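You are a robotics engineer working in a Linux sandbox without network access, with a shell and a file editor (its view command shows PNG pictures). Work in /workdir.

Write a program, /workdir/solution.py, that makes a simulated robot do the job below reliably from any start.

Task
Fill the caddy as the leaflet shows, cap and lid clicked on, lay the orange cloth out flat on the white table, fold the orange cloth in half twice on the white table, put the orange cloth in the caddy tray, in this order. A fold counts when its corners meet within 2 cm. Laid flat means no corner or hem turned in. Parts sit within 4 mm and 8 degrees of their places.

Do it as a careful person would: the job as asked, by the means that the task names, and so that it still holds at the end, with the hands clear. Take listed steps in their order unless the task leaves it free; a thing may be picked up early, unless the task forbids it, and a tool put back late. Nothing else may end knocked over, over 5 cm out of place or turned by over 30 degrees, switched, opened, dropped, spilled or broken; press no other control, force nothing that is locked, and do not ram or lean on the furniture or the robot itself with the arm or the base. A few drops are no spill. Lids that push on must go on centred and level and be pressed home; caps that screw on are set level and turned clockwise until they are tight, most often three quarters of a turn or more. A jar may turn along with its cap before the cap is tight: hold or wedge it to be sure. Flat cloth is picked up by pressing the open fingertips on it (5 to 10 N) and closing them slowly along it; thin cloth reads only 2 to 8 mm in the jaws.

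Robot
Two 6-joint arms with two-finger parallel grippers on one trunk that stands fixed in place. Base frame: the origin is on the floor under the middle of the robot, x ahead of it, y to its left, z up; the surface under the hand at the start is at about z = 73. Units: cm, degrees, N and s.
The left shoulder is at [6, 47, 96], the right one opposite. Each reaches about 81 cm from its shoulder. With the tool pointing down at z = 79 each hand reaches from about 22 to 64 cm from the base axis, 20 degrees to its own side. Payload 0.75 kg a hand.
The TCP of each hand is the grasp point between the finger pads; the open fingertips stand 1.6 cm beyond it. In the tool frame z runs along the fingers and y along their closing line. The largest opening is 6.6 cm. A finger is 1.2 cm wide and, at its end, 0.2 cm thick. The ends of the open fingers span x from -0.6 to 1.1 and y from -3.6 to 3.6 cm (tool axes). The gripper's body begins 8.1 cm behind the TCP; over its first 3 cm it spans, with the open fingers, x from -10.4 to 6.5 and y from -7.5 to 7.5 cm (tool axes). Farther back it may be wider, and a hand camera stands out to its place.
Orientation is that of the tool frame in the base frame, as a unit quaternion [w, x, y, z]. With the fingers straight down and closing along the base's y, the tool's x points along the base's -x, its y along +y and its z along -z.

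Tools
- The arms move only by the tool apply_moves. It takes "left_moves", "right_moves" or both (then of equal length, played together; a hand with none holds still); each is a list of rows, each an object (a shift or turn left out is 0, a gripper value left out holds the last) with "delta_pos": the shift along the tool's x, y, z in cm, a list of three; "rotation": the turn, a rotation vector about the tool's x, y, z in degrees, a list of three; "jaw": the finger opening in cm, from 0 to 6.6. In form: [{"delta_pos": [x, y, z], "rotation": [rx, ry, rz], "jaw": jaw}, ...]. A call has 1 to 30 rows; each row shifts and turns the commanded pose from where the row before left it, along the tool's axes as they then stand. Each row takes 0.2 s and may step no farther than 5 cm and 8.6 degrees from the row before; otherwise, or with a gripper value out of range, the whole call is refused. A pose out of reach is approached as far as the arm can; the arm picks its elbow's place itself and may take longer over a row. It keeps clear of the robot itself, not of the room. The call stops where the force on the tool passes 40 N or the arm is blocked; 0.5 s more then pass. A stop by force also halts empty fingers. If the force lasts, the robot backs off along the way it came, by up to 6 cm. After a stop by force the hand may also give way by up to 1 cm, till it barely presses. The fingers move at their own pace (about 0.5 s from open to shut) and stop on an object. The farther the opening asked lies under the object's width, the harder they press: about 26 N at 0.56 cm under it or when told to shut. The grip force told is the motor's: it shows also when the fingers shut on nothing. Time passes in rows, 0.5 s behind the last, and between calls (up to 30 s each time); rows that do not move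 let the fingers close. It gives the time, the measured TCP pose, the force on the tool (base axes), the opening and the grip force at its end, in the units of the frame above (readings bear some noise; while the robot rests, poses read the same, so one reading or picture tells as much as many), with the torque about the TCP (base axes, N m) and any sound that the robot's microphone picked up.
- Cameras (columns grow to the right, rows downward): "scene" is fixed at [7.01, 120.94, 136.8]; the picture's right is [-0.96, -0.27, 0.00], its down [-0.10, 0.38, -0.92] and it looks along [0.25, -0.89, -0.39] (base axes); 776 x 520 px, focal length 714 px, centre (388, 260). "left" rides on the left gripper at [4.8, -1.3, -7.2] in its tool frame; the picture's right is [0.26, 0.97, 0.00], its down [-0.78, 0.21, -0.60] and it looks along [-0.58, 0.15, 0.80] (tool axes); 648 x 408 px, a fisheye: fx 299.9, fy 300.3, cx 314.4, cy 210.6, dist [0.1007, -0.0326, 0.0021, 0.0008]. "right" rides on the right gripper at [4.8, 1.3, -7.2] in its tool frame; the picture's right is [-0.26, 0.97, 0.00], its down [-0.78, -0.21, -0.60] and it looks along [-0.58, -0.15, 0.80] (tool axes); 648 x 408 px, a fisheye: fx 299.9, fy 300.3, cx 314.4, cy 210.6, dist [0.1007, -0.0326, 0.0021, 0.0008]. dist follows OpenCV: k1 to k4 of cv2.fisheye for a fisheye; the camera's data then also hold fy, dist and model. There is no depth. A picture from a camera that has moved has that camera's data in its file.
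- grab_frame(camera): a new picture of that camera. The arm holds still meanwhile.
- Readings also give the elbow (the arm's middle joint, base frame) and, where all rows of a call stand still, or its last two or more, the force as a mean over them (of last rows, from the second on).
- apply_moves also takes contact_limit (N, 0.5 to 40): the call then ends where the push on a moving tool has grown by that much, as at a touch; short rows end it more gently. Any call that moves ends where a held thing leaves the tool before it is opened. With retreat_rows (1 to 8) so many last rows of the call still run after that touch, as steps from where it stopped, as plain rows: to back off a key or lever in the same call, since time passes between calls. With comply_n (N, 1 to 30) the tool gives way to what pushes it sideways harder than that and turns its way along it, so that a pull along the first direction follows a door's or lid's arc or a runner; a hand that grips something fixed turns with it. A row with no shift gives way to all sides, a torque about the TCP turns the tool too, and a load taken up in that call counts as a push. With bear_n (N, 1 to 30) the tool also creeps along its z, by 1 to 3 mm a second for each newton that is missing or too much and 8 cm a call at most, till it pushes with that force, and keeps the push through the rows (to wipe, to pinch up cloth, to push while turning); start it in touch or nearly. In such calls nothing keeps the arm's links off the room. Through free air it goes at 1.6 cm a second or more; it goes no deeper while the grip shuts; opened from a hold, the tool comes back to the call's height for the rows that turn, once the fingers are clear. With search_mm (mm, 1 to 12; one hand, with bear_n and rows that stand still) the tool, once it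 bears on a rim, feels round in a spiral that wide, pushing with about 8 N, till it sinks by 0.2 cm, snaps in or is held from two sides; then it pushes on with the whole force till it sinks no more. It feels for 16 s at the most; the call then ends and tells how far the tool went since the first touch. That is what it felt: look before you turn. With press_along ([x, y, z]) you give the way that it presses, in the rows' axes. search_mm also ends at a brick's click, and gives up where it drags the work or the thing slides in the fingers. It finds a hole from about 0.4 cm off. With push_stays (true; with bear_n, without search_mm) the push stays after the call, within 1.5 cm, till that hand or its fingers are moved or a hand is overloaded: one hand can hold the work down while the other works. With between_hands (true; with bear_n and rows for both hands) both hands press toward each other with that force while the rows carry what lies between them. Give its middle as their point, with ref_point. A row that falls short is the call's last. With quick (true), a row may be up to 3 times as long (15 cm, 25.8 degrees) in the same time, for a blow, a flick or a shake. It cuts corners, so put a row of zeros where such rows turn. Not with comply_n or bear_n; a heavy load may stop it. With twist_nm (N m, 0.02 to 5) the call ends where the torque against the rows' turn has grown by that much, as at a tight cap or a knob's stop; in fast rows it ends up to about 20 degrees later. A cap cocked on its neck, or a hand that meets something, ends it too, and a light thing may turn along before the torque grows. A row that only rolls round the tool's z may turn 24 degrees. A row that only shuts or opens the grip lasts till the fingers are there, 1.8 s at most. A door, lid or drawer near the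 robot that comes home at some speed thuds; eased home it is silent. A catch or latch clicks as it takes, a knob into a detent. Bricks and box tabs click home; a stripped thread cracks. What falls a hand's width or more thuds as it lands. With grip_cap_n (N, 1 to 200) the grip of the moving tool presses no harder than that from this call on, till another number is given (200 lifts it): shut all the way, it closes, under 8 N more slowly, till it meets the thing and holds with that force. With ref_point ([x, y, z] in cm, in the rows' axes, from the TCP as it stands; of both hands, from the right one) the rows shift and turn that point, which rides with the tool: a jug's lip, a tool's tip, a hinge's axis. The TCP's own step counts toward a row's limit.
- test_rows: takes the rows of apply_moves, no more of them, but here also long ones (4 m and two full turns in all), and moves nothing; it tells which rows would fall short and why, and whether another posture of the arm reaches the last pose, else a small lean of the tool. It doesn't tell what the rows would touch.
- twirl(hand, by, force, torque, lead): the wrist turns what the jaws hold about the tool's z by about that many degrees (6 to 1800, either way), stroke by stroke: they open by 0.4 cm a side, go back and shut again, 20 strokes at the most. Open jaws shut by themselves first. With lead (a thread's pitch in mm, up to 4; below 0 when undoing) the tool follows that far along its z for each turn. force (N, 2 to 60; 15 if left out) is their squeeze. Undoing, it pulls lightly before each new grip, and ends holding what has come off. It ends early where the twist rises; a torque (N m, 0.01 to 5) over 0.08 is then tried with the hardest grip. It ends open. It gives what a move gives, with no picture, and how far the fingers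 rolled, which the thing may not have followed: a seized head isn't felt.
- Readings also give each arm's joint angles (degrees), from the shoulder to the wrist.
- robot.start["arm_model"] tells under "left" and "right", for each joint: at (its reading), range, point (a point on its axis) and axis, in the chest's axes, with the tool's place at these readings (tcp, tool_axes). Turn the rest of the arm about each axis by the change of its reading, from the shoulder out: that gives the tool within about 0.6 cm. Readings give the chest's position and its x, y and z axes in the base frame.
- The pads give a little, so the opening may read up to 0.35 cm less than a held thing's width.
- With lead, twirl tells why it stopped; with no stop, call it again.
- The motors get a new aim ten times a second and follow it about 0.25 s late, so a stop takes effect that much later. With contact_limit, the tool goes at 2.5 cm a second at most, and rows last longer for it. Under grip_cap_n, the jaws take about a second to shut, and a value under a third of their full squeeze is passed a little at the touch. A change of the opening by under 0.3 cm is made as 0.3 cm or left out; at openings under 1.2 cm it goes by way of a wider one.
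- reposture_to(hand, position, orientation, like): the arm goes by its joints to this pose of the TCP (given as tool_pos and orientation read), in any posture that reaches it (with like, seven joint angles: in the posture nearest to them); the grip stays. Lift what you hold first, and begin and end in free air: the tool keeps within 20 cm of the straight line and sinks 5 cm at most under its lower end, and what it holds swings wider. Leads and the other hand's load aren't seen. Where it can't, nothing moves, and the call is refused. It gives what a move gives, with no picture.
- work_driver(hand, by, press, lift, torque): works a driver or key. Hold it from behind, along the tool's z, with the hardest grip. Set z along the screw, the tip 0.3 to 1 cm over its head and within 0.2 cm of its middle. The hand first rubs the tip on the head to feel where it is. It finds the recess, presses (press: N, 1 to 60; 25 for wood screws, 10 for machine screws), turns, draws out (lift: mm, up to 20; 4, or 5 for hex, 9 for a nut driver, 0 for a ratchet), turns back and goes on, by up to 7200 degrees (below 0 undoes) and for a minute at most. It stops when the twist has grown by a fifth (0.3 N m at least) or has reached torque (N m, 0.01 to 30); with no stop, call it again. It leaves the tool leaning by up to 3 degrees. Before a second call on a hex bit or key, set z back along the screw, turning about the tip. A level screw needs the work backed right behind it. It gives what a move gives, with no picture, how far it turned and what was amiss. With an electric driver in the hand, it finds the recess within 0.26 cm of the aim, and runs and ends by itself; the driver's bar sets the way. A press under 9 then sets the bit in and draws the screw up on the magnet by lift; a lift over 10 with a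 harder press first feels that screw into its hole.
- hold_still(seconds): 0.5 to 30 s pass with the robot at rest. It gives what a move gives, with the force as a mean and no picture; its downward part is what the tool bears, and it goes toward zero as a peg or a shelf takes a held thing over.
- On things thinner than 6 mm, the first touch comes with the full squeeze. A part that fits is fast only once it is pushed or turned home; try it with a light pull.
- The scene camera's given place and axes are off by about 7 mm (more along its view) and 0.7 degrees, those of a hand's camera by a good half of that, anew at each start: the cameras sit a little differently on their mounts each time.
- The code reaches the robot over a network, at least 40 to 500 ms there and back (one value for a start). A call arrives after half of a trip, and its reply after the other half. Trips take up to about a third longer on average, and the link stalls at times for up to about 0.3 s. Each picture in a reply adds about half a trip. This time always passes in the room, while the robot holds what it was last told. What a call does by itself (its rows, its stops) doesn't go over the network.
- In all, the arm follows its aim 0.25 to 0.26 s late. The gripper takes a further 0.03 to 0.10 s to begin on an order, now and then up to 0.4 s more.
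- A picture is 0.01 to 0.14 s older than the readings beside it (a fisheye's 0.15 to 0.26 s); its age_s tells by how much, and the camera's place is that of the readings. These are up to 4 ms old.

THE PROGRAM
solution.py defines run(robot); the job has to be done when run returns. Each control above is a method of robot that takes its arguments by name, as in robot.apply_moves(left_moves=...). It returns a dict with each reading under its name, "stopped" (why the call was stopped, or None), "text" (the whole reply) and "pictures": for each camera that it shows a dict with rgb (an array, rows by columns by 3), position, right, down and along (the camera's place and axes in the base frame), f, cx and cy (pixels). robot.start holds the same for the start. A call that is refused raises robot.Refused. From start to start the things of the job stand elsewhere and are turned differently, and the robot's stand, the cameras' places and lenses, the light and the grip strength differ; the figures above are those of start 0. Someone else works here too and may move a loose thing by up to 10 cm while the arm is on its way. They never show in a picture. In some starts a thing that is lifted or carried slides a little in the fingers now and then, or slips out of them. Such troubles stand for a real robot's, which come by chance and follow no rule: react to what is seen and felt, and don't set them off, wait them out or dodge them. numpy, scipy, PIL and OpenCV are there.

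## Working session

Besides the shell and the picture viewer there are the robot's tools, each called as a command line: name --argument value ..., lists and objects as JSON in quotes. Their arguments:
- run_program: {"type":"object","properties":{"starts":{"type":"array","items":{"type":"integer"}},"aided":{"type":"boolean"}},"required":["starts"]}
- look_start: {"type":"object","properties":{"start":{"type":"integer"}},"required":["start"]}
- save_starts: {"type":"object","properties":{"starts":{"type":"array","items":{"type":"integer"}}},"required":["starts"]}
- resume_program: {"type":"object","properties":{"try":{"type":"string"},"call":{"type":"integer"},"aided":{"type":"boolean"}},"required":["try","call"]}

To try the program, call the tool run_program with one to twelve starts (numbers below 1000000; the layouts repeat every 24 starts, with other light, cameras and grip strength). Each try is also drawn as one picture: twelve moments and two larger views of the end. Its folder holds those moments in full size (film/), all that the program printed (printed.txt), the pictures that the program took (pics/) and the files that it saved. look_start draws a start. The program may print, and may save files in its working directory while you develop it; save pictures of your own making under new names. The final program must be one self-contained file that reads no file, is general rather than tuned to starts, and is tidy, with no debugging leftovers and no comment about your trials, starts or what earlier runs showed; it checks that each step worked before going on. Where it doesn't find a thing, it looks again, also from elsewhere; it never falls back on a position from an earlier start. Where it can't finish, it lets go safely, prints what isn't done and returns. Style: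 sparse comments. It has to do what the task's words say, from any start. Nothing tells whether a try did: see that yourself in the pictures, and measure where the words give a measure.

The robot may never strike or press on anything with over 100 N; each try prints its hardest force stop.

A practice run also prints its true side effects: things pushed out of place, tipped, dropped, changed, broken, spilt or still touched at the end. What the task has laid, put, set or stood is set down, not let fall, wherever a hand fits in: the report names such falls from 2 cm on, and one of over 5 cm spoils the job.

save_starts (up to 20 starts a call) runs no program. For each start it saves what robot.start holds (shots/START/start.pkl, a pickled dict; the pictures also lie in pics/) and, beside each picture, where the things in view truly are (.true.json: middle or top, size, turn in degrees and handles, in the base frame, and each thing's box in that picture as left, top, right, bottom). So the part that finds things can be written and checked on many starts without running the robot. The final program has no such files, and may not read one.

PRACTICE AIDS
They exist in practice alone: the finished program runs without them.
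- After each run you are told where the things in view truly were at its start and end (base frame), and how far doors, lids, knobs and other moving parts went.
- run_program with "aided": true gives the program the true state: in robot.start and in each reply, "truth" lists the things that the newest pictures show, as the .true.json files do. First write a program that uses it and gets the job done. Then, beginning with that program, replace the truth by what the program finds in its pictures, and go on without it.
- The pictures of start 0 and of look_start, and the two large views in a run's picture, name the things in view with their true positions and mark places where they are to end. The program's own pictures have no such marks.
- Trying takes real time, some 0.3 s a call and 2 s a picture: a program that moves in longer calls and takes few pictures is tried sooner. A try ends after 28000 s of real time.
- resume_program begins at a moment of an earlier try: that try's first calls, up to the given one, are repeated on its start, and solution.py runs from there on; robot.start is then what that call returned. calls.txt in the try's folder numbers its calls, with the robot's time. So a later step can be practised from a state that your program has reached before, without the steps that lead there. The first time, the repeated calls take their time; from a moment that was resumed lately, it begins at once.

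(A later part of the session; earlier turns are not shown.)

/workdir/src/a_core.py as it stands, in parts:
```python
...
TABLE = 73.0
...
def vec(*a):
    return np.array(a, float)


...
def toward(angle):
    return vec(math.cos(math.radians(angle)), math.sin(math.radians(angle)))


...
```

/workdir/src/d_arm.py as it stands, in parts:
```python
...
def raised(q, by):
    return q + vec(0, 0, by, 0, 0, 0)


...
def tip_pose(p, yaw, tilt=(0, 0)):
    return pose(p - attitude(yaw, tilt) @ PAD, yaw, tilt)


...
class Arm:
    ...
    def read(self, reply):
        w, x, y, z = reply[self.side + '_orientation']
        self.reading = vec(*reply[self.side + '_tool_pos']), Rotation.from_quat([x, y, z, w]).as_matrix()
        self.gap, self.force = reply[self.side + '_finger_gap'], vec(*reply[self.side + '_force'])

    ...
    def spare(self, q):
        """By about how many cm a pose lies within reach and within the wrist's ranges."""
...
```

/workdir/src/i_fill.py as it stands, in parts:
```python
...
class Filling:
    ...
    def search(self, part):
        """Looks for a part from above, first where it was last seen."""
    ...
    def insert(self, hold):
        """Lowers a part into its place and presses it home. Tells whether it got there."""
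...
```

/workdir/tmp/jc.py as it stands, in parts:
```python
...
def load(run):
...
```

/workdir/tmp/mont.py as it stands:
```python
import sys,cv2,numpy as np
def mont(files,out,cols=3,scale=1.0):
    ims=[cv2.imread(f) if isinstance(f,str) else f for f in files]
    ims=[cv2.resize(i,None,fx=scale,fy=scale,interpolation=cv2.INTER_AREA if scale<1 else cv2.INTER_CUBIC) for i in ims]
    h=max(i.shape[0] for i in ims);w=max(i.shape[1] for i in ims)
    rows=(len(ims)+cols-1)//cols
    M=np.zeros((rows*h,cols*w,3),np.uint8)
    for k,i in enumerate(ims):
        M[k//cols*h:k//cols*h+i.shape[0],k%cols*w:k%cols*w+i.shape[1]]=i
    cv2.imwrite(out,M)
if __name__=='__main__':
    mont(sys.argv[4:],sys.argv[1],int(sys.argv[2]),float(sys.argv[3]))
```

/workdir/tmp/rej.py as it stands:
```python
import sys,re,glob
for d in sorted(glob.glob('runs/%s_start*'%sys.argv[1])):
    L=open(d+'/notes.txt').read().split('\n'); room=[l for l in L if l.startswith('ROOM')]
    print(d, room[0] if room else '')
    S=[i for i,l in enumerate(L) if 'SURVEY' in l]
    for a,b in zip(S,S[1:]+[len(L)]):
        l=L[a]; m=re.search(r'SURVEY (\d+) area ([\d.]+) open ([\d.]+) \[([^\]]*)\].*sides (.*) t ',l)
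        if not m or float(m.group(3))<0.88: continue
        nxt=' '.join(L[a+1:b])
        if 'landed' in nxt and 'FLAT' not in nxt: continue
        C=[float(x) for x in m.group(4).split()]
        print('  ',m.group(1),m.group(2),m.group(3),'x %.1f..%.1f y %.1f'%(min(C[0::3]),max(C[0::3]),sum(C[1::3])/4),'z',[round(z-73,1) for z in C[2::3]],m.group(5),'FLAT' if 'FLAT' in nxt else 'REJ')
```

View /workdir/tmp/m.png

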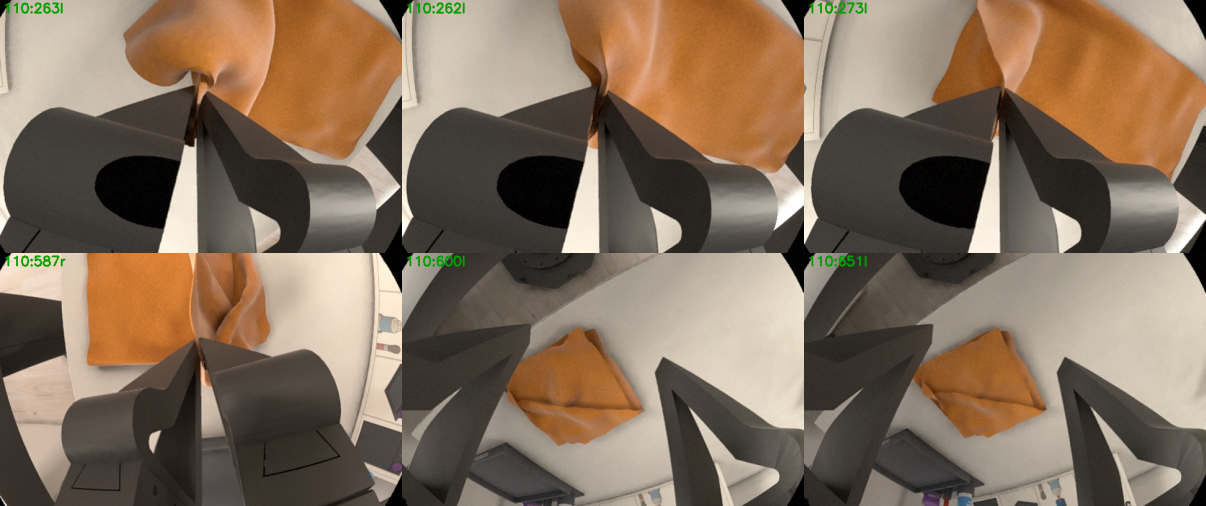

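```bash
cd /workdir && cat tmp/dev.py | head -30; cat > tmp/pit.py <<'E'
import sys; sys.path.insert(0,'/workdir/tmp')
from dev import *
import glob
src=''.join(open(f).read() for f in sorted(glob.glob('/workdir/src/[a-i]_*.py')))
exec(src); note=lambda *a:None
st=pickle.load(open('/workdir/runs/042_start110/state250.pkl','rb'))
arms={}
for side in('left','right'):
    a=object.__new__(Arm); vars(a).update(st['arms'][side]); a.offsets=np.zeros(6); arms[side]=a
for side,ys in (('left',(3,5,7,9,11,13)),('right',(-5,-3,-1,1,3,5))):
    a=arms[side]; print(side,a.shoulder,'cols y',ys)
    for x in (47,48,49,50,51,52,53):
        row=[]
        for y in ys:
            r=[]
            for skew in (0,-20*a.sign*-1):
                yaw=a.sign*90+skew; line=toward(180+skew)
                ok=[p for p in range(0,-41,-2) if a.spare(raised(tip_pose(vec(x,y,TABLE),yaw,p*toward(yaw)+3*line),-1))>1 and a.spare(raised(tip_pose(vec(x-2.5,y,TABLE),yaw,p*toward(yaw)+9*line),-1))>1]
                r.append(ok[0] if ok else 99)
            row.append('%3d/%3d'%tuple(r))
        print(x,*row)
E
python3 tmp/pit.py; grep -h ROOM runs/042_start*/notes.txt
```

```text
import sys,glob,json,pickle,os
sys.path.insert(0,'/workdir/tmp')
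from mont import mont
for _f in sorted(glob.glob('/workdir/src/[a-z]_*.py')): exec(compile(open(_f).read(),_f,'exec'))
np.set_printoptions(precision=2,suppress=True,linewidth=170)
def pic(run,n,cam):
    c=json.load(open(f'{run}/pics/{n:03d}_{cam}.json')); c['rgb']=cv2.imread(f'{run}/pics/{n:03d}_{cam}.png')[:,:,::-1]; return c
def log(run):
    f=open(run+'/log.pkl','rb');o=[]
    while True:
        try:o.append(pickle.load(f))
        except Exception: return o
def shots(run,cam=None):
    """(n,cam,picture,last readings,truth) for each picture of a run"""
    files=sorted(glob.glob(run+'/pics/*.png'),key=lambda f:int(os.path.basename(f).split('_')[0]));o=[];last=None
    js=[(f,json.load(open(f[:-3]+'json'))) for f in files]; k=0
    for e in log(run):
        r=e[3]
        if 'left_tool_pos' in r: last=r
        for c,p in (r.get('pictures') or {}).items():
            m=[i for i,(f,j) in enumerate(js) if f.endswith(c+'.png') and np.allclose(j['position'],p['position']) and j['age_s']==p['age_s']]
            if not m: continue
            f=js.pop(m[0])[0]
            if cam and c!=cam: continue
            o.append((int(os.path.basename(f).split('_')[0]),c,dict(p,rgb=cv2.imread(f)[:,:,::-1]),last,{t['name']:t for t in r.get('truth',[])}))
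    return o
def canvas(v,sc=1.5,g=0.75):
    return cv2.resize(np.clip((v.rgb[:,:,::-1]/255.)**g*290,0,255).astype(np.uint8),None,fx=sc,fy=sc,interpolation=cv2.INTER_CUBIC)
def dots(im,px,sc=1.5,col=(0,255,0),r=1):
    for q in np.reshape(px,(-1,2)):
left [ 6.01 46.99 96.01] cols y (3, 5, 7, 9, 11, 13)
47 -10/ -6  -4/ -2   0/  0   0/  0   0/  0   0/  0
48 -14/ -8  -8/ -4  -2/  0   0/  0   0/  0   0/  0
49 -16/-12 -10/ -6  -4/ -2   0/  0   0/  0   0/  0
50 -20/-14 -14/-10  -8/ -6  -2/ -2   0/  0   0/  0
51 -26/-16 -18/-12 -12/ -8  -6/ -4   0/  0   0/  0
52 -30/-18 -22/-14 -16/-10 -10/ -6  -4/ -2   0/  0
53  99/-22 -28/-18 -20/-12 -14/ -8  -8/ -4  -2/  0
right [  6.01 -47.01  96.01] cols y (-5, -3, -1, 1, 3, 5)
47  -4/ -2 -10/ -6 -16/-12 -22/-16 -30/-20  99/-26
48  -8/ -4 -14/ -8 -20/-14 -26/-18 -36/-24  99/-28
49 -10/ -6 -16/-12 -24/-16 -32/-20  99/-26  99/-32
50 -14/-10 -20/-14 -28/-18 -38/-24  99/-28  99/-36
51 -18/-12 -26/-16 -34/-20  99/-26  99/-32  99/-40
52 -22/-14 -32/-18  99/-24  99/-30  99/-36  99/ 99
53 -28/-18  99/-22  99/-26  99/-32  99/-40  99/ 99
ROOM 24.7 -11.2 45.0
ROOM 24.7 -15.66 45.0
ROOM 25.7 -30.73 28.77
ROOM 24.95 -20.54 39.96
ROOM 24.95 -25.74 33.26
ROOM 25.2 -26.03 32.47
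ROOM 24.95 -15.6 45.0
ROOM 30.2 -15.3 45.0
ROOM 24.95 -15.55 45.0
ROOM 24.7 -15.18 45.0
ROOM 25.2 -20.48 39.52
ROOM 24.95 -30.73 28.77
```

```bash
cd /workdir && cat > tmp/sl.py <<'E'
import sys,glob,re,numpy as np
for d in sorted(glob.glob('runs/%s_start*'%sys.argv[1])):
    L=open(d+'/notes.txt').read().split('\n'); last=None; pend=None
    for l in L:
        if 'SURVEY' in l and 'open' in l:
            C=np.array(list(map(float,re.search(r'\[([^\]]*)\]',l).group(1).split()))).reshape(4,3)[:,:2]
            P=C-C.mean(0); a=np.linalg.svd(P)[2][0]; ang=np.degrees(np.arctan2(a[1],a[0]))
            cur=(C.mean(0),(ang+45)%180-45)
            if pend: print(d[-3:],'ang %.0f -> %.0f'%(last[1],cur[1]),'loose mid',last[0].round(1),'->',cur[0].round(1),'|',*pend)
            last=cur; pend=None
        if 'slide0' in l or 'slide1' in l:
            v=re.findall(r'\[([^\]]*)\]',l); pend=(pend or [])+[np.array(list(map(float,v[0].split()))).round(1),round(float(v[1].split()[0]))]
E
python3 tmp/sl.py 042
```

```text
102 ang 84 -> 3 loose mid [27.4  3.6] -> [38.3  6.5] | [32.8  3.  73.1] -3 [38.9 -0.2 73.3] -107
103 ang 94 -> 28 loose mid [28.   0.4] -> [37.5  6.6] | [35.6  0.9 73.4] 15 [39.6 -0.4 73.3] -111
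103 ang 28 -> 3 loose mid [37.5  6.6] -> [37.2  8. ] | [42.7  1.2 73.3] -51 [39.7 -0.3 73.4] -93
104 ang 88 -> 2 loose mid [26.  2.] -> [39.1  7.5] | [31.7  1.9 73.5] 5 [39.1 -0.2 73.5] -109
104 ang 80 -> -13 loose mid [27.  2.] -> [39.4  8.1] | [33.4  1.6 73.5] 2 [39.1 -0.2 73.5] -108
104 ang -13 -> 1 loose mid [39.4  8.1] -> [37.7  5.7] | [39.1  2.4 73.4] -90 [39.6 -0.2 73.4] -69
107 ang 86 -> -6 loose mid [27.4  2.4] -> [39.6  8.8] | [33.8  2.6 73.3] 6 [39.2 -0.1 73.4] -109
109 ang 94 -> 14 loose mid [28.3  3. ] -> [37.2  9.6] | [35.1  4.3 73.4] 15 [38.9 -0.3 73.5] -112
109 ang 14 -> 16 loose mid [37.2  9.6] -> [36.9  7.4] | [39.1  3.8 73.4] -66 [39.4  0.  73.5] -90
109 ang 16 -> 14 loose mid [36.9  7.4] -> [36.7  7.5] | [39.1  1.7 73.4] -63 [39.1 -0.4 73.5] -91
109 ang 14 -> 13 loose mid [36.7  7.5] -> [36.7  7.3] | [38.9  1.6 73.4] -64 [39.  -0.4 73.5] -90
109 ang 13 -> 11 loose mid [36.7  7.3] -> [36.7  7.5] | [38.8  1.2 73.4] -66 [38.8 -0.5 73.5] -90
109 ang 11 -> 10 loose mid [36.7  7.5] -> [37.1  7.2] | [38.7  1.6 73.4] -68 [39.  -0.4 73.5] -90
109 ang 10 -> 8 loose mid [37.1  7.2] -> [37.2  7.2] | [38.7  0.9 73.4] -69 [38.8 -0.5 73.4] -90
109 ang 92 -> 21 loose mid [28.4  1.9] -> [36.4  8.9] | [35.   3.  73.5] 13 [38.8 -0.  73.5] -111
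109 ang 21 -> 19 loose mid [36.4  8.9] -> [37.   7.6] | [38.4  3.9 73.4] -58 [38.8 -0.1 73.5] -92
109 ang 19 -> 18 loose mid [37.   7.6] -> [37.   7.4] | [38.8  1.9 73.4] -60 [38.7 -0.3 73.5] -92
109 ang 18 -> 14 loose mid [37.   7.4] -> [37.5  7.3] | [38.8  1.7 73.4] -61 [38.7 -0.4 73.5] -92
109 ang 14 -> 13 loose mid [37.5  7.3] -> [37.7  7.1] | [39.   1.4 73.4] -64 [38.8 -0.3 73.5] -90
109 ang 13 -> 11 loose mid [37.7  7.1] -> [37.9  7.1] | [38.9  1.2 73.4] -66 [38.8 -0.2 73.5] -90
109 ang 11 -> 10 loose mid [37.9  7.1] -> [38.2  6.9] | [38.6  1.2 73.4] -68 [38.6 -0.2 73.5] -90
110 ang 90 -> 20 loose mid [28.1  4.4] -> [37.9  7.6] | [34.5  4.4 73. ] 12 [38.9 -0.1 73.1] -110
110 ang 20 -> 6 loose mid [37.9  7.6] -> [37.9  8. ] | [40.1  1.9 73. ] -62 [39.2 -0.2 73.1] -90
110 ang 88 -> 6 loose mid [26.8  5. ] -> [37.8  9.5] | [33.3  5.1 73. ] 8 [38.8 -0.2 73. ] -109
110 ang 6 -> -0 loose mid [37.8  9.5] -> [38.1  6.4] | [38.9  3.6 73. ] -75 [39.6  0.  73.1] -85
111 ang 96 -> 21 loose mid [27.7  0.6] -> [37.9  6.5] | [34.9  1.4 73.6] 15 [39.4 -0.2 73.8] -111
```

```bash
cd /workdir && python3 tmp/rej.py 042 | cut -c1-170
```

```text
runs/042_start101 ROOM 24.7 -11.2 45.0
   4 1.01 0.95 x 24.4..53.6 y 6.8 z [0.1, 0.3, 1.3, 0.4] [26.8 26.4 26.6 27.6] diag [37.1 38.8] stray 1.2 REJ
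   7 1.03 0.96 x 26.3..54.5 y 9.8 z [0.1, 0.1, 1.4, 0.3] [27.2 26.  27.6 27.4] diag [38.3 38.1] stray 0.5 FLAT
   13 1.03 0.96 x 23.7..52.9 y 9.3 z [1.1, 1.6, 0.0, 0.8] [27.3 27.9 26.7 27.6] diag [38.5 38.9] stray 0.6 REJ
   16 1.0 0.93 x 25.3..54.7 y 3.6 z [1.2, 0.2, 0.4, 0.8] [27.9 24.7 25.2 26.8] diag [35.9 38. ] stray 1.6 REJ
   20 1.02 0.96 x 25.8..52.8 y 8.6 z [1.0, 0.1, 0.4, 0.5] [27.1 27.2 27.1 26. ] diag [37.7 38.2] stray 0.4 FLAT
runs/042_start102 ROOM 24.7 -15.66 45.0
   5 0.98 0.93 x 25.9..54.6 y 4.3 z [1.0, 1.4, 0.1, 0.4] [27.  25.9 27.2 26.9] diag [38.8 36.9] stray 1.3 FLAT
   13 1.0 0.95 x 26.2..53.4 y 5.4 z [0.2, 0.1, 1.3, 0.1] [27.  25.2 27.2 27.1] diag [37.6 37.7] stray 0.6 REJ
   15 0.95 0.91 x 27.0..52.2 y 4.5 z [0.6, 1.1, 0.2, 0.9] [27.4 25.7 26.9 23.7] diag [36.5 36.9] stray 1.0 REJ
   16 1.01 0.97 x 26.5..53.5 y 4.4 z [0.3, 0.1, 1.4, 0.5] [27.9 25.5 27.  26.8] diag [37.6 38.2] stray 0.5 REJ
runs/042_start103 ROOM 25.7 -30.73 28.77
   6 0.99 0.98 x 25.2..52.6 y 0.9 z [0.1, 0.2, 2.5, 0.3] [26.6 26.5 26.1 26.9] diag [37.6 37.4] stray 0.6 FLAT
runs/042_start104 ROOM 24.95 -20.54 39.96
   9 1.0 0.93 x 26.4..53.0 y 1.5 z [0.2, 1.7, 0.4, 0.1] [26.8 26.3 25.4 27.1] diag [37.7 37. ] stray 0.8 REJ
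   11 1.03 0.96 x 26.5..52.1 y 1.3 z [1.7, 0.6, 1.2, 0.9] [26.7 26.6 27.6 26. ] diag [38.2 37.3] stray 1.2 FLAT
   18 1.01 0.94 x 24.6..52.0 y 1.4 z [0.3, 0.6, 1.4, 1.0] [26.4 26.7 27.5 26.1] diag [37.9 37.5] stray 0.7 FLAT
runs/042_start105 ROOM 24.95 -25.74 33.26
   8 0.97 0.93 x 26.1..53.1 y 0.3 z [0.1, 0.1, 0.2, 0.5] [27.1 24.9 25.3 27. ] diag [37.8 35.9] stray 0.7 REJ
   10 0.97 0.93 x 26.1..53.1 y 0.3 z [0.1, 0.1, 0.2, 0.5] [27.1 25.  25.5 27.1] diag [38.  35.9] stray 0.6 REJ
   13 1.01 0.97 x 26.3..53.9 y 0.3 z [0.1, 1.1, 0.3, 0.7] [26.5 27.2 27.2 25.4] diag [37.  38.2] stray 1.3 REJ
runs/042_start106 ROOM 25.2 -26.03 32.47
   7 0.96 0.95 x 25.7..53.7 y 2.8 z [0.1, 1.3, 0.1, 1.4] [26.6 26.8 25.1 26.4] diag [35.8 38.4] stray 0.8 REJ
   11 0.92 0.90 x 28.1..51.9 y 3.4 z [0.2, 0.9, 1.5, 0.2] [26.3 25.5 26.8 20.7] diag [33.7 36.5] stray 3.2 REJ
   13 0.94 0.92 x 26.7..54.6 y 0.2 z [0.5, 0.8, 0.1, 0.1] [26.7 25.3 26.2 26.1] diag [37.8 36. ] stray 0.6 REJ
   14 0.95 0.94 x 27.2..52.1 y 1.4 z [0.7, 0.9, 1.3, 1.0] [27.  25.7 26.4 25.5] diag [36.8 37.2] stray 0.8 REJ
runs/042_start107 ROOM 24.95 -15.6 45.0
   5 0.99 0.96 x 26.6..54.1 y 3.9 z [0.1, 0.1, 0.6, 1.6] [26.8 26.4 26.3 25.6] diag [37.  37.3] stray 0.9 REJ
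   7 0.98 0.94 x 25.2..54.3 y 3.3 z [0.2, 0.1, 0.9, 1.6] [27.1 26.8 26.3 25.8] diag [38. 37.] stray 0.9 FLAT
runs/042_start108 ROOM 30.2 -15.3 45.0
   7 1.0 0.95 x 30.3..57.5 y 3.3 z [0.7, 0.1, 0.1, 0.3] [26.7 25.  26.5 26.9] diag [38.6 35.7] stray 1.0 REJ
   15 1.0 0.96 x 30.5..58.6 y 6.0 z [0.1, 1.0, 0.1, 0.2] [27.  27.  27.  25.2] diag [38.9 36.1] stray 1.2 REJ
   17 0.98 0.94 x 30.1..58.0 y 8.6 z [0.7, 0.8, 0.1, 0.2] [25.3 26.7 25.4 26.5] diag [35.  38.3] stray 1.6 REJ
   19 0.96 0.92 x 30.5..58.2 y 5.1 z [0.7, 0.9, 0.1, 0.2] [25.5 25.8 24.6 27.4] diag [35.7 37.3] stray 1.4 REJ
runs/042_start109 ROOM 24.95 -15.55 45.0
   9 0.94 0.91 x 27.3..53.7 y 2.7 z [0.1, 0.4, 0.4, 0.1] [27.  20.5 25.6 25.9] diag [36.5 33.3] stray 3.2 REJ
   11 1.01 0.98 x 25.2..53.5 y 4.2 z [0.1, 1.0, 0.4, 0.1] [26.8 26.  26.8 26.5] diag [37.4 37.6] stray 0.8 FLAT
   23 1.0 0.96 x 26.2..55.2 y 3.7 z [0.8, 0.4, 0.5, 0.7] [26.6 26.5 25.8 26.6] diag [37.8 36.8] stray 0.9 REJ
   25 1.0 0.96 x 26.2..55.2 y 3.7 z [0.8, 0.4, 0.5, 0.7] [26.6 26.5 25.8 26.6] diag [37.8 36.8] stray 0.9 FLAT
runs/042_start110 ROOM 24.7 -15.18 45.0
   4 1.02 0.98 x 26.2..52.9 y 5.7 z [1.0, 1.3, 0.6, 0.5] [27.  26.  27.1 27.3] diag [38.2 37.7] stray 0.5 FLAT
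   16 0.98 0.92 x 26.3..53.5 y 4.6 z [0.4, 0.2, 1.0, 0.1] [26.5 25.3 25.  27.3] diag [38.1 35.5] stray 0.9 REJ
   18 1.01 0.96 x 26.1..53.3 y 5.3 z [0.6, 0.9, 0.2, 0.8] [26.3 25.6 27.  27.2] diag [37.4 37.7] stray 0.8 REJ
   20 1.01 0.97 x 25.2..53.6 y 4.9 z [0.1, 0.1, 0.9, 0.6] [27.3 26.  26.3 27.1] diag [38.1 37.2] stray 0.7 FLAT
runs/042_start111 ROOM 25.2 -20.48 39.52
   5 1.0 0.97 x 25.8..53.9 y 1.1 z [0.1, 0.1, 0.1, 0.2] [26.3 27.1 26.5 26.7] diag [37.2 38.1] stray 0.5 FLAT
runs/042_start112 ROOM 24.95 -30.73 28.77
```

```bash
cd /workdir && tail -12 runs/042_start107/notes.txt | cut -c1-220; tail -9 runs/042_start103/notes.txt | cut -c1-220;  python3 tmp/mr.py 3 0.62 - 042_start107:333,999 042_start103:999; grep -n "class Caddy" -A28 src/c_models.py | head -60
```

```text
335 SURVEY 10 area 0.27 open 0.27 [28.2 10.6 73.1 27.9 10.3 73.2 34.8  1.9 74.8 29.4 10.9 73.5] [ 0.4  1.3  1.6 10.6 11.  11.1]  t 1784
335    box 14.68 x 13.78 fill 0.963 | 
335    FOLD2 | 
335    box 14.68 x 13.78 fill 0.963 | 
345   Hem r 0 corner [40.6 -4.5] off [-0.9  1.   0.5] yaw 85 skew 0 pitch 12 op 4.3 depth 3.05 inset 7.52 level 0.11 margin 1.1 GAP 0.78
346    stow up R [39.7 -1.5 80.6] 0.26 | 
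347    trail R [45.1 -5.5 77.8] 0.26 | [46.4  6.9 73.2] [45.9  7.  73.6] [43.4 -2.7 74.3] [47.8  4.9 73.5]
348    trail R [ 45.1 -15.7  77.5] 0.26 | [49.9 -3.8 73.2] [49.4 -3.6 73.6] [ 44.1 -12.4  74.4] [50.6 -6.1 73.5]
349    trail R [ 45.3 -23.7  76.6] 0.26 | [ 50.7 -12.1  73.1] [ 50.2 -11.8  73.8] [ 44.5 -20.   74.3] [ 51.2 -14.6  75.2]
350    trail R [ 45.8 -26.7  75.8] 0.26 | [ 50.9 -15.5  76.9] [ 50.5 -16.1  77.1] [ 44.8 -22.4  73.9] [ 51.7 -17.   74.3]
351    stow down [ 0.78 -2.81  2.62] R [ 46.4 -27.8  75.6] 0.26 | 
END [ 5.48  9.5   3.    5.17  9.    3.4  -0.37  1.54  0.9   6.26  7.29  1.  ] [ 0.7  3.1  3.1  8.8  9.6 10.1] 1974
333    repin [-1.07  1.05] 2.3 | 
339   Hem r 0 corner [40.8 -4.9] off [ 0.3 -1.  -0. ] yaw 96 skew 0 pitch 8 op 4.4 depth 1.63 inset 5.19 level -0.22 margin 2.3 GAP 0.63
340    stow up R [40.8 -4.8 80.7] 0.27 | 
341    trail R [ 44.7 -20.2  78.5] 0.27 | [50.5 -9.7 73.9] [50.3 -9.5 73.3] [50.1 -9.6 73.1] [ 50.6 -10.1  73.1]
342    trail R [ 44.6 -31.2  78.4] 0.27 | [ 51.1 -20.8  73.9] [ 50.9 -20.5  73.3] [ 50.7 -20.6  73.1] [ 51.2 -21.2  73.1]
343    trail R [ 44.8 -38.9  78.1] 0.27 | [ 51.3 -27.8  74. ] [ 51.2 -28.   73.1] [ 50.9 -27.9  73.1] [ 51.3 -28.5  73.1]
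344    trail R [ 44.1 -43.5  76.1] 0.27 | [ 51.  -31.8  74.6] [ 50.9 -31.3  73.9] [ 50.5 -31.2  73.7] [ 50.9 -31.4  73.7]
345    stow down [-2.17 -5.79  1.32] R [ 44.6 -45.7  74.3] 0.27 | 
END [4.06 6.68 1.6  3.86 7.08 0.8  3.46 7.28 0.7  3.86 7.08 0.7 ] [0.1 0.4 0.5 0.9 1.  1.2] 1581
60:class Caddy:
61-    HALF, WALL, HEIGHT, FLOOR, END = 9.43, 0.45, 2.17, 0.5, 15.18
62-    SOCKETS = {'tin': (12.28, -5.8, 2.23, 2.67, 1.7), 'brush': (12.28, 0.0, 0.68, 1.12, 3.6),
63-               'spray': (12.28, 5.97, 1.62, 2.05, 3.6)}
64-
65-    def __init__(self, xy=(0, 0), yaw=0.0):
66-        self.origin, self.R = at(xy, TABLE), turn([0, 0, yaw])
67-        h, i = self.HALF, self.HALF - self.WALL
68-        self.boxes = [((-h, -h, 0), (h, h, self.FLOOR), 0.36), ((h, -h, 0), (self.END, h, self.FLOOR), 0.3)]
69-        for lo, hi in (((-h, -h), (-i, h)), ((i, -h), (h, h)), ((-h, -h), (h, -i)), ((-h, i), (h, h))):
70-            self.boxes.append(((*lo, 0), (*hi, self.HEIGHT), 0.42))
71-        pieces = []
72-        for half in (h, i):
73-            corners = [(-half, -half), (half, -half), (half, half), (-half, half)]
74-            pieces += [segment(at(corners[k - 1], self.HEIGHT), at(corners[k], self.HEIGHT), 0.45) for k in range(4)]
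75-        plate = [(h, -h), (self.END, -h), (self.END, h), (h, h)]
76-        pieces += [segment(at(plate[k], self.FLOOR), at(plate[k + 1], self.FLOOR), 0.45) for k in range(3)]
77-        foot = [(self.END, h), (-h, h), (-h, -h), (self.END, -h)]
78-        pieces += [segment(at(foot[k], 0.02), at(foot[k + 1], 0.02), 0.45) for k in range(3)]
79-        for x, y, inner, outer, top in self.SOCKETS.values():
80-            pieces += [arc(vec(x, y, top), r, n=int(16 + 12 * r)) for r in (inner, outer)]
81-        self.pairs = np.concatenate(pieces)
82-
83-    @property
84-    def yaw(self):
85-        return heading(self.R[:, 0])
86-
87-    def world(self, points):
88-        return self.origin + np.asarray(points, float) @ self.R.T
```

View /workdir/tmp/m.png

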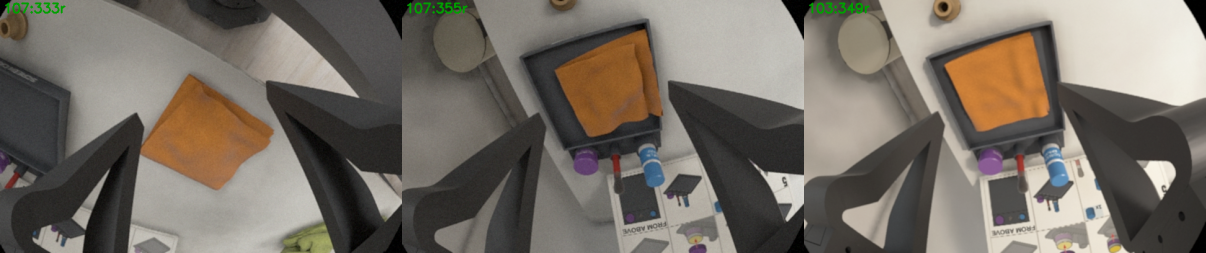

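```bash
cd /workdir && sed -n 133,153p runs/042_start107/notes.txt | cut -c1-230;  python3 tmp/mr.py 3 0.62 - 042_start107:293-316
```

```text
280    FOLD1 True | 
280    box 27.97 x 13.54 fill 0.971 | 
280    box 27.97 x 13.54 fill 0.971 | 
284    slide0 [33.8  2.6 73.3] [ 6.4 11.7  1.4] | 
286    slide1 [39.2 -0.1 73.4] [-109.3   -2.9  -13.8] | 
289 SURVEY 9 area 0.49 open 0.48 [27.  10.4 73.2 26.8  9.9 74.2 51.4  8.3 75.1 53.   6.7 74.8] [ 1.1  2.3 24.6 24.7 26.3 26.4]  t 1470
289    box 27.75 x 13.69 fill 0.943 | 
300   Hem l 0 corner [53.5  5.3] off [-1.1 -0.8  0.5] yaw 96 skew 10 pitch -36 op 3.7 depth 2.5 inset 2.94 level 0.18 margin 0.95 GAP 0.17
300   Hem r 0 corner [52.8 -5. ] off [-0.8  1.   0.5] yaw -104 skew -10 pitch -20 op 3.6 depth 2.47 inset 2.97 level 0.21 margin 0.75 GAP 0.43
303    land l target [29.  10.1] seen (array([27.3,  9.9]), 90) L [38.2  5.4 82.1] 0.14 R [37.1 -1.5 81.9] 0.16 | [27.5 10.2 73.2] [27.3  9.7 74.2] [35.8  0.7 73.2] [38.4  9.1 83.4]
303    land r target [28.  -3.6] seen (array([25.8, -3.2]), 87) L [38.2  5.4 82.1] 0.14 R [37.1 -1.5 81.9] 0.16 | [27.5 10.2 73.2] [27.3  9.7 74.2] [35.8  0.7 73.2] [38.4  9.1 83.4]
306    land l target [27.3  9.9] seen (array([27.2, 10.5]), 58) L [33.   6.  78.5] 0.13 R [31.5 -1.1 78.3] 0.16 | [27.5 10.2 73.2] [27.3  9.7 74.2] [35.5  1.1 74. ] [33.3  9.9 79.9]
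306    land r target [25.8 -3.2] seen (array([25.8, -4.1]), 61) L [33.   6.  78.5] 0.13 R [31.5 -1.1 78.3] 0.16 | [27.5 10.2 73.2] [27.3  9.7 74.2] [35.5  1.1 74. ] [33.3  9.9 79.9]
308    over [array([29.4,  6.8, 76.1]), array([28.3, -0.4, 76.2])] L [29.2  6.6 75.2] 0.13 R [28.3 -0.5 75.1] 0.16 | 
311    down [array([29.4,  6.8, 74.6]), array([28.3, -0.4, 74.6])] L [29.4  6.5 74.6] 0.13 R [28.3 -0.4 74.8] 0.16 | [27.4 10.2 73.2] [27.2  9.6 74.4] [33.3  1.7 75.2] [29.6 10.4 76. ]
313    released | [27.3 10.2 73.2] [26.9  9.8 73.2] [33.7  1.4 74.9] [28.4 10.2 73.6]
316    landed l 0 [26.8 10.1] True creased 1.53 | [27.3 10.2 73.2] [26.9  9.8 73.2] [33.7  1.4 74.9] [28.4 10.2 73.6]
319    wipe0 [26.8 10.1] 0 0 L [29.6  7.1 73.3] 0.55 | 
323    landed l 1 [27.3 11. ] True creased 0.0 | [27.6 10.7 73.1] [27.3 10.4 73.3] [34.   2.1 75. ] [28.7 11.1 73.6]
326    landed r 0 [26.4 -3. ] True creased 1.64 | [27.6 10.7 73.1] [27.3 10.4 73.3] [34.   2.1 75. ] [28.7 11.1 73.6]
329    wipe0 [26.4 -3. ] 0 0 R [29.6 -0.2 73.5] 0.48 | 
```

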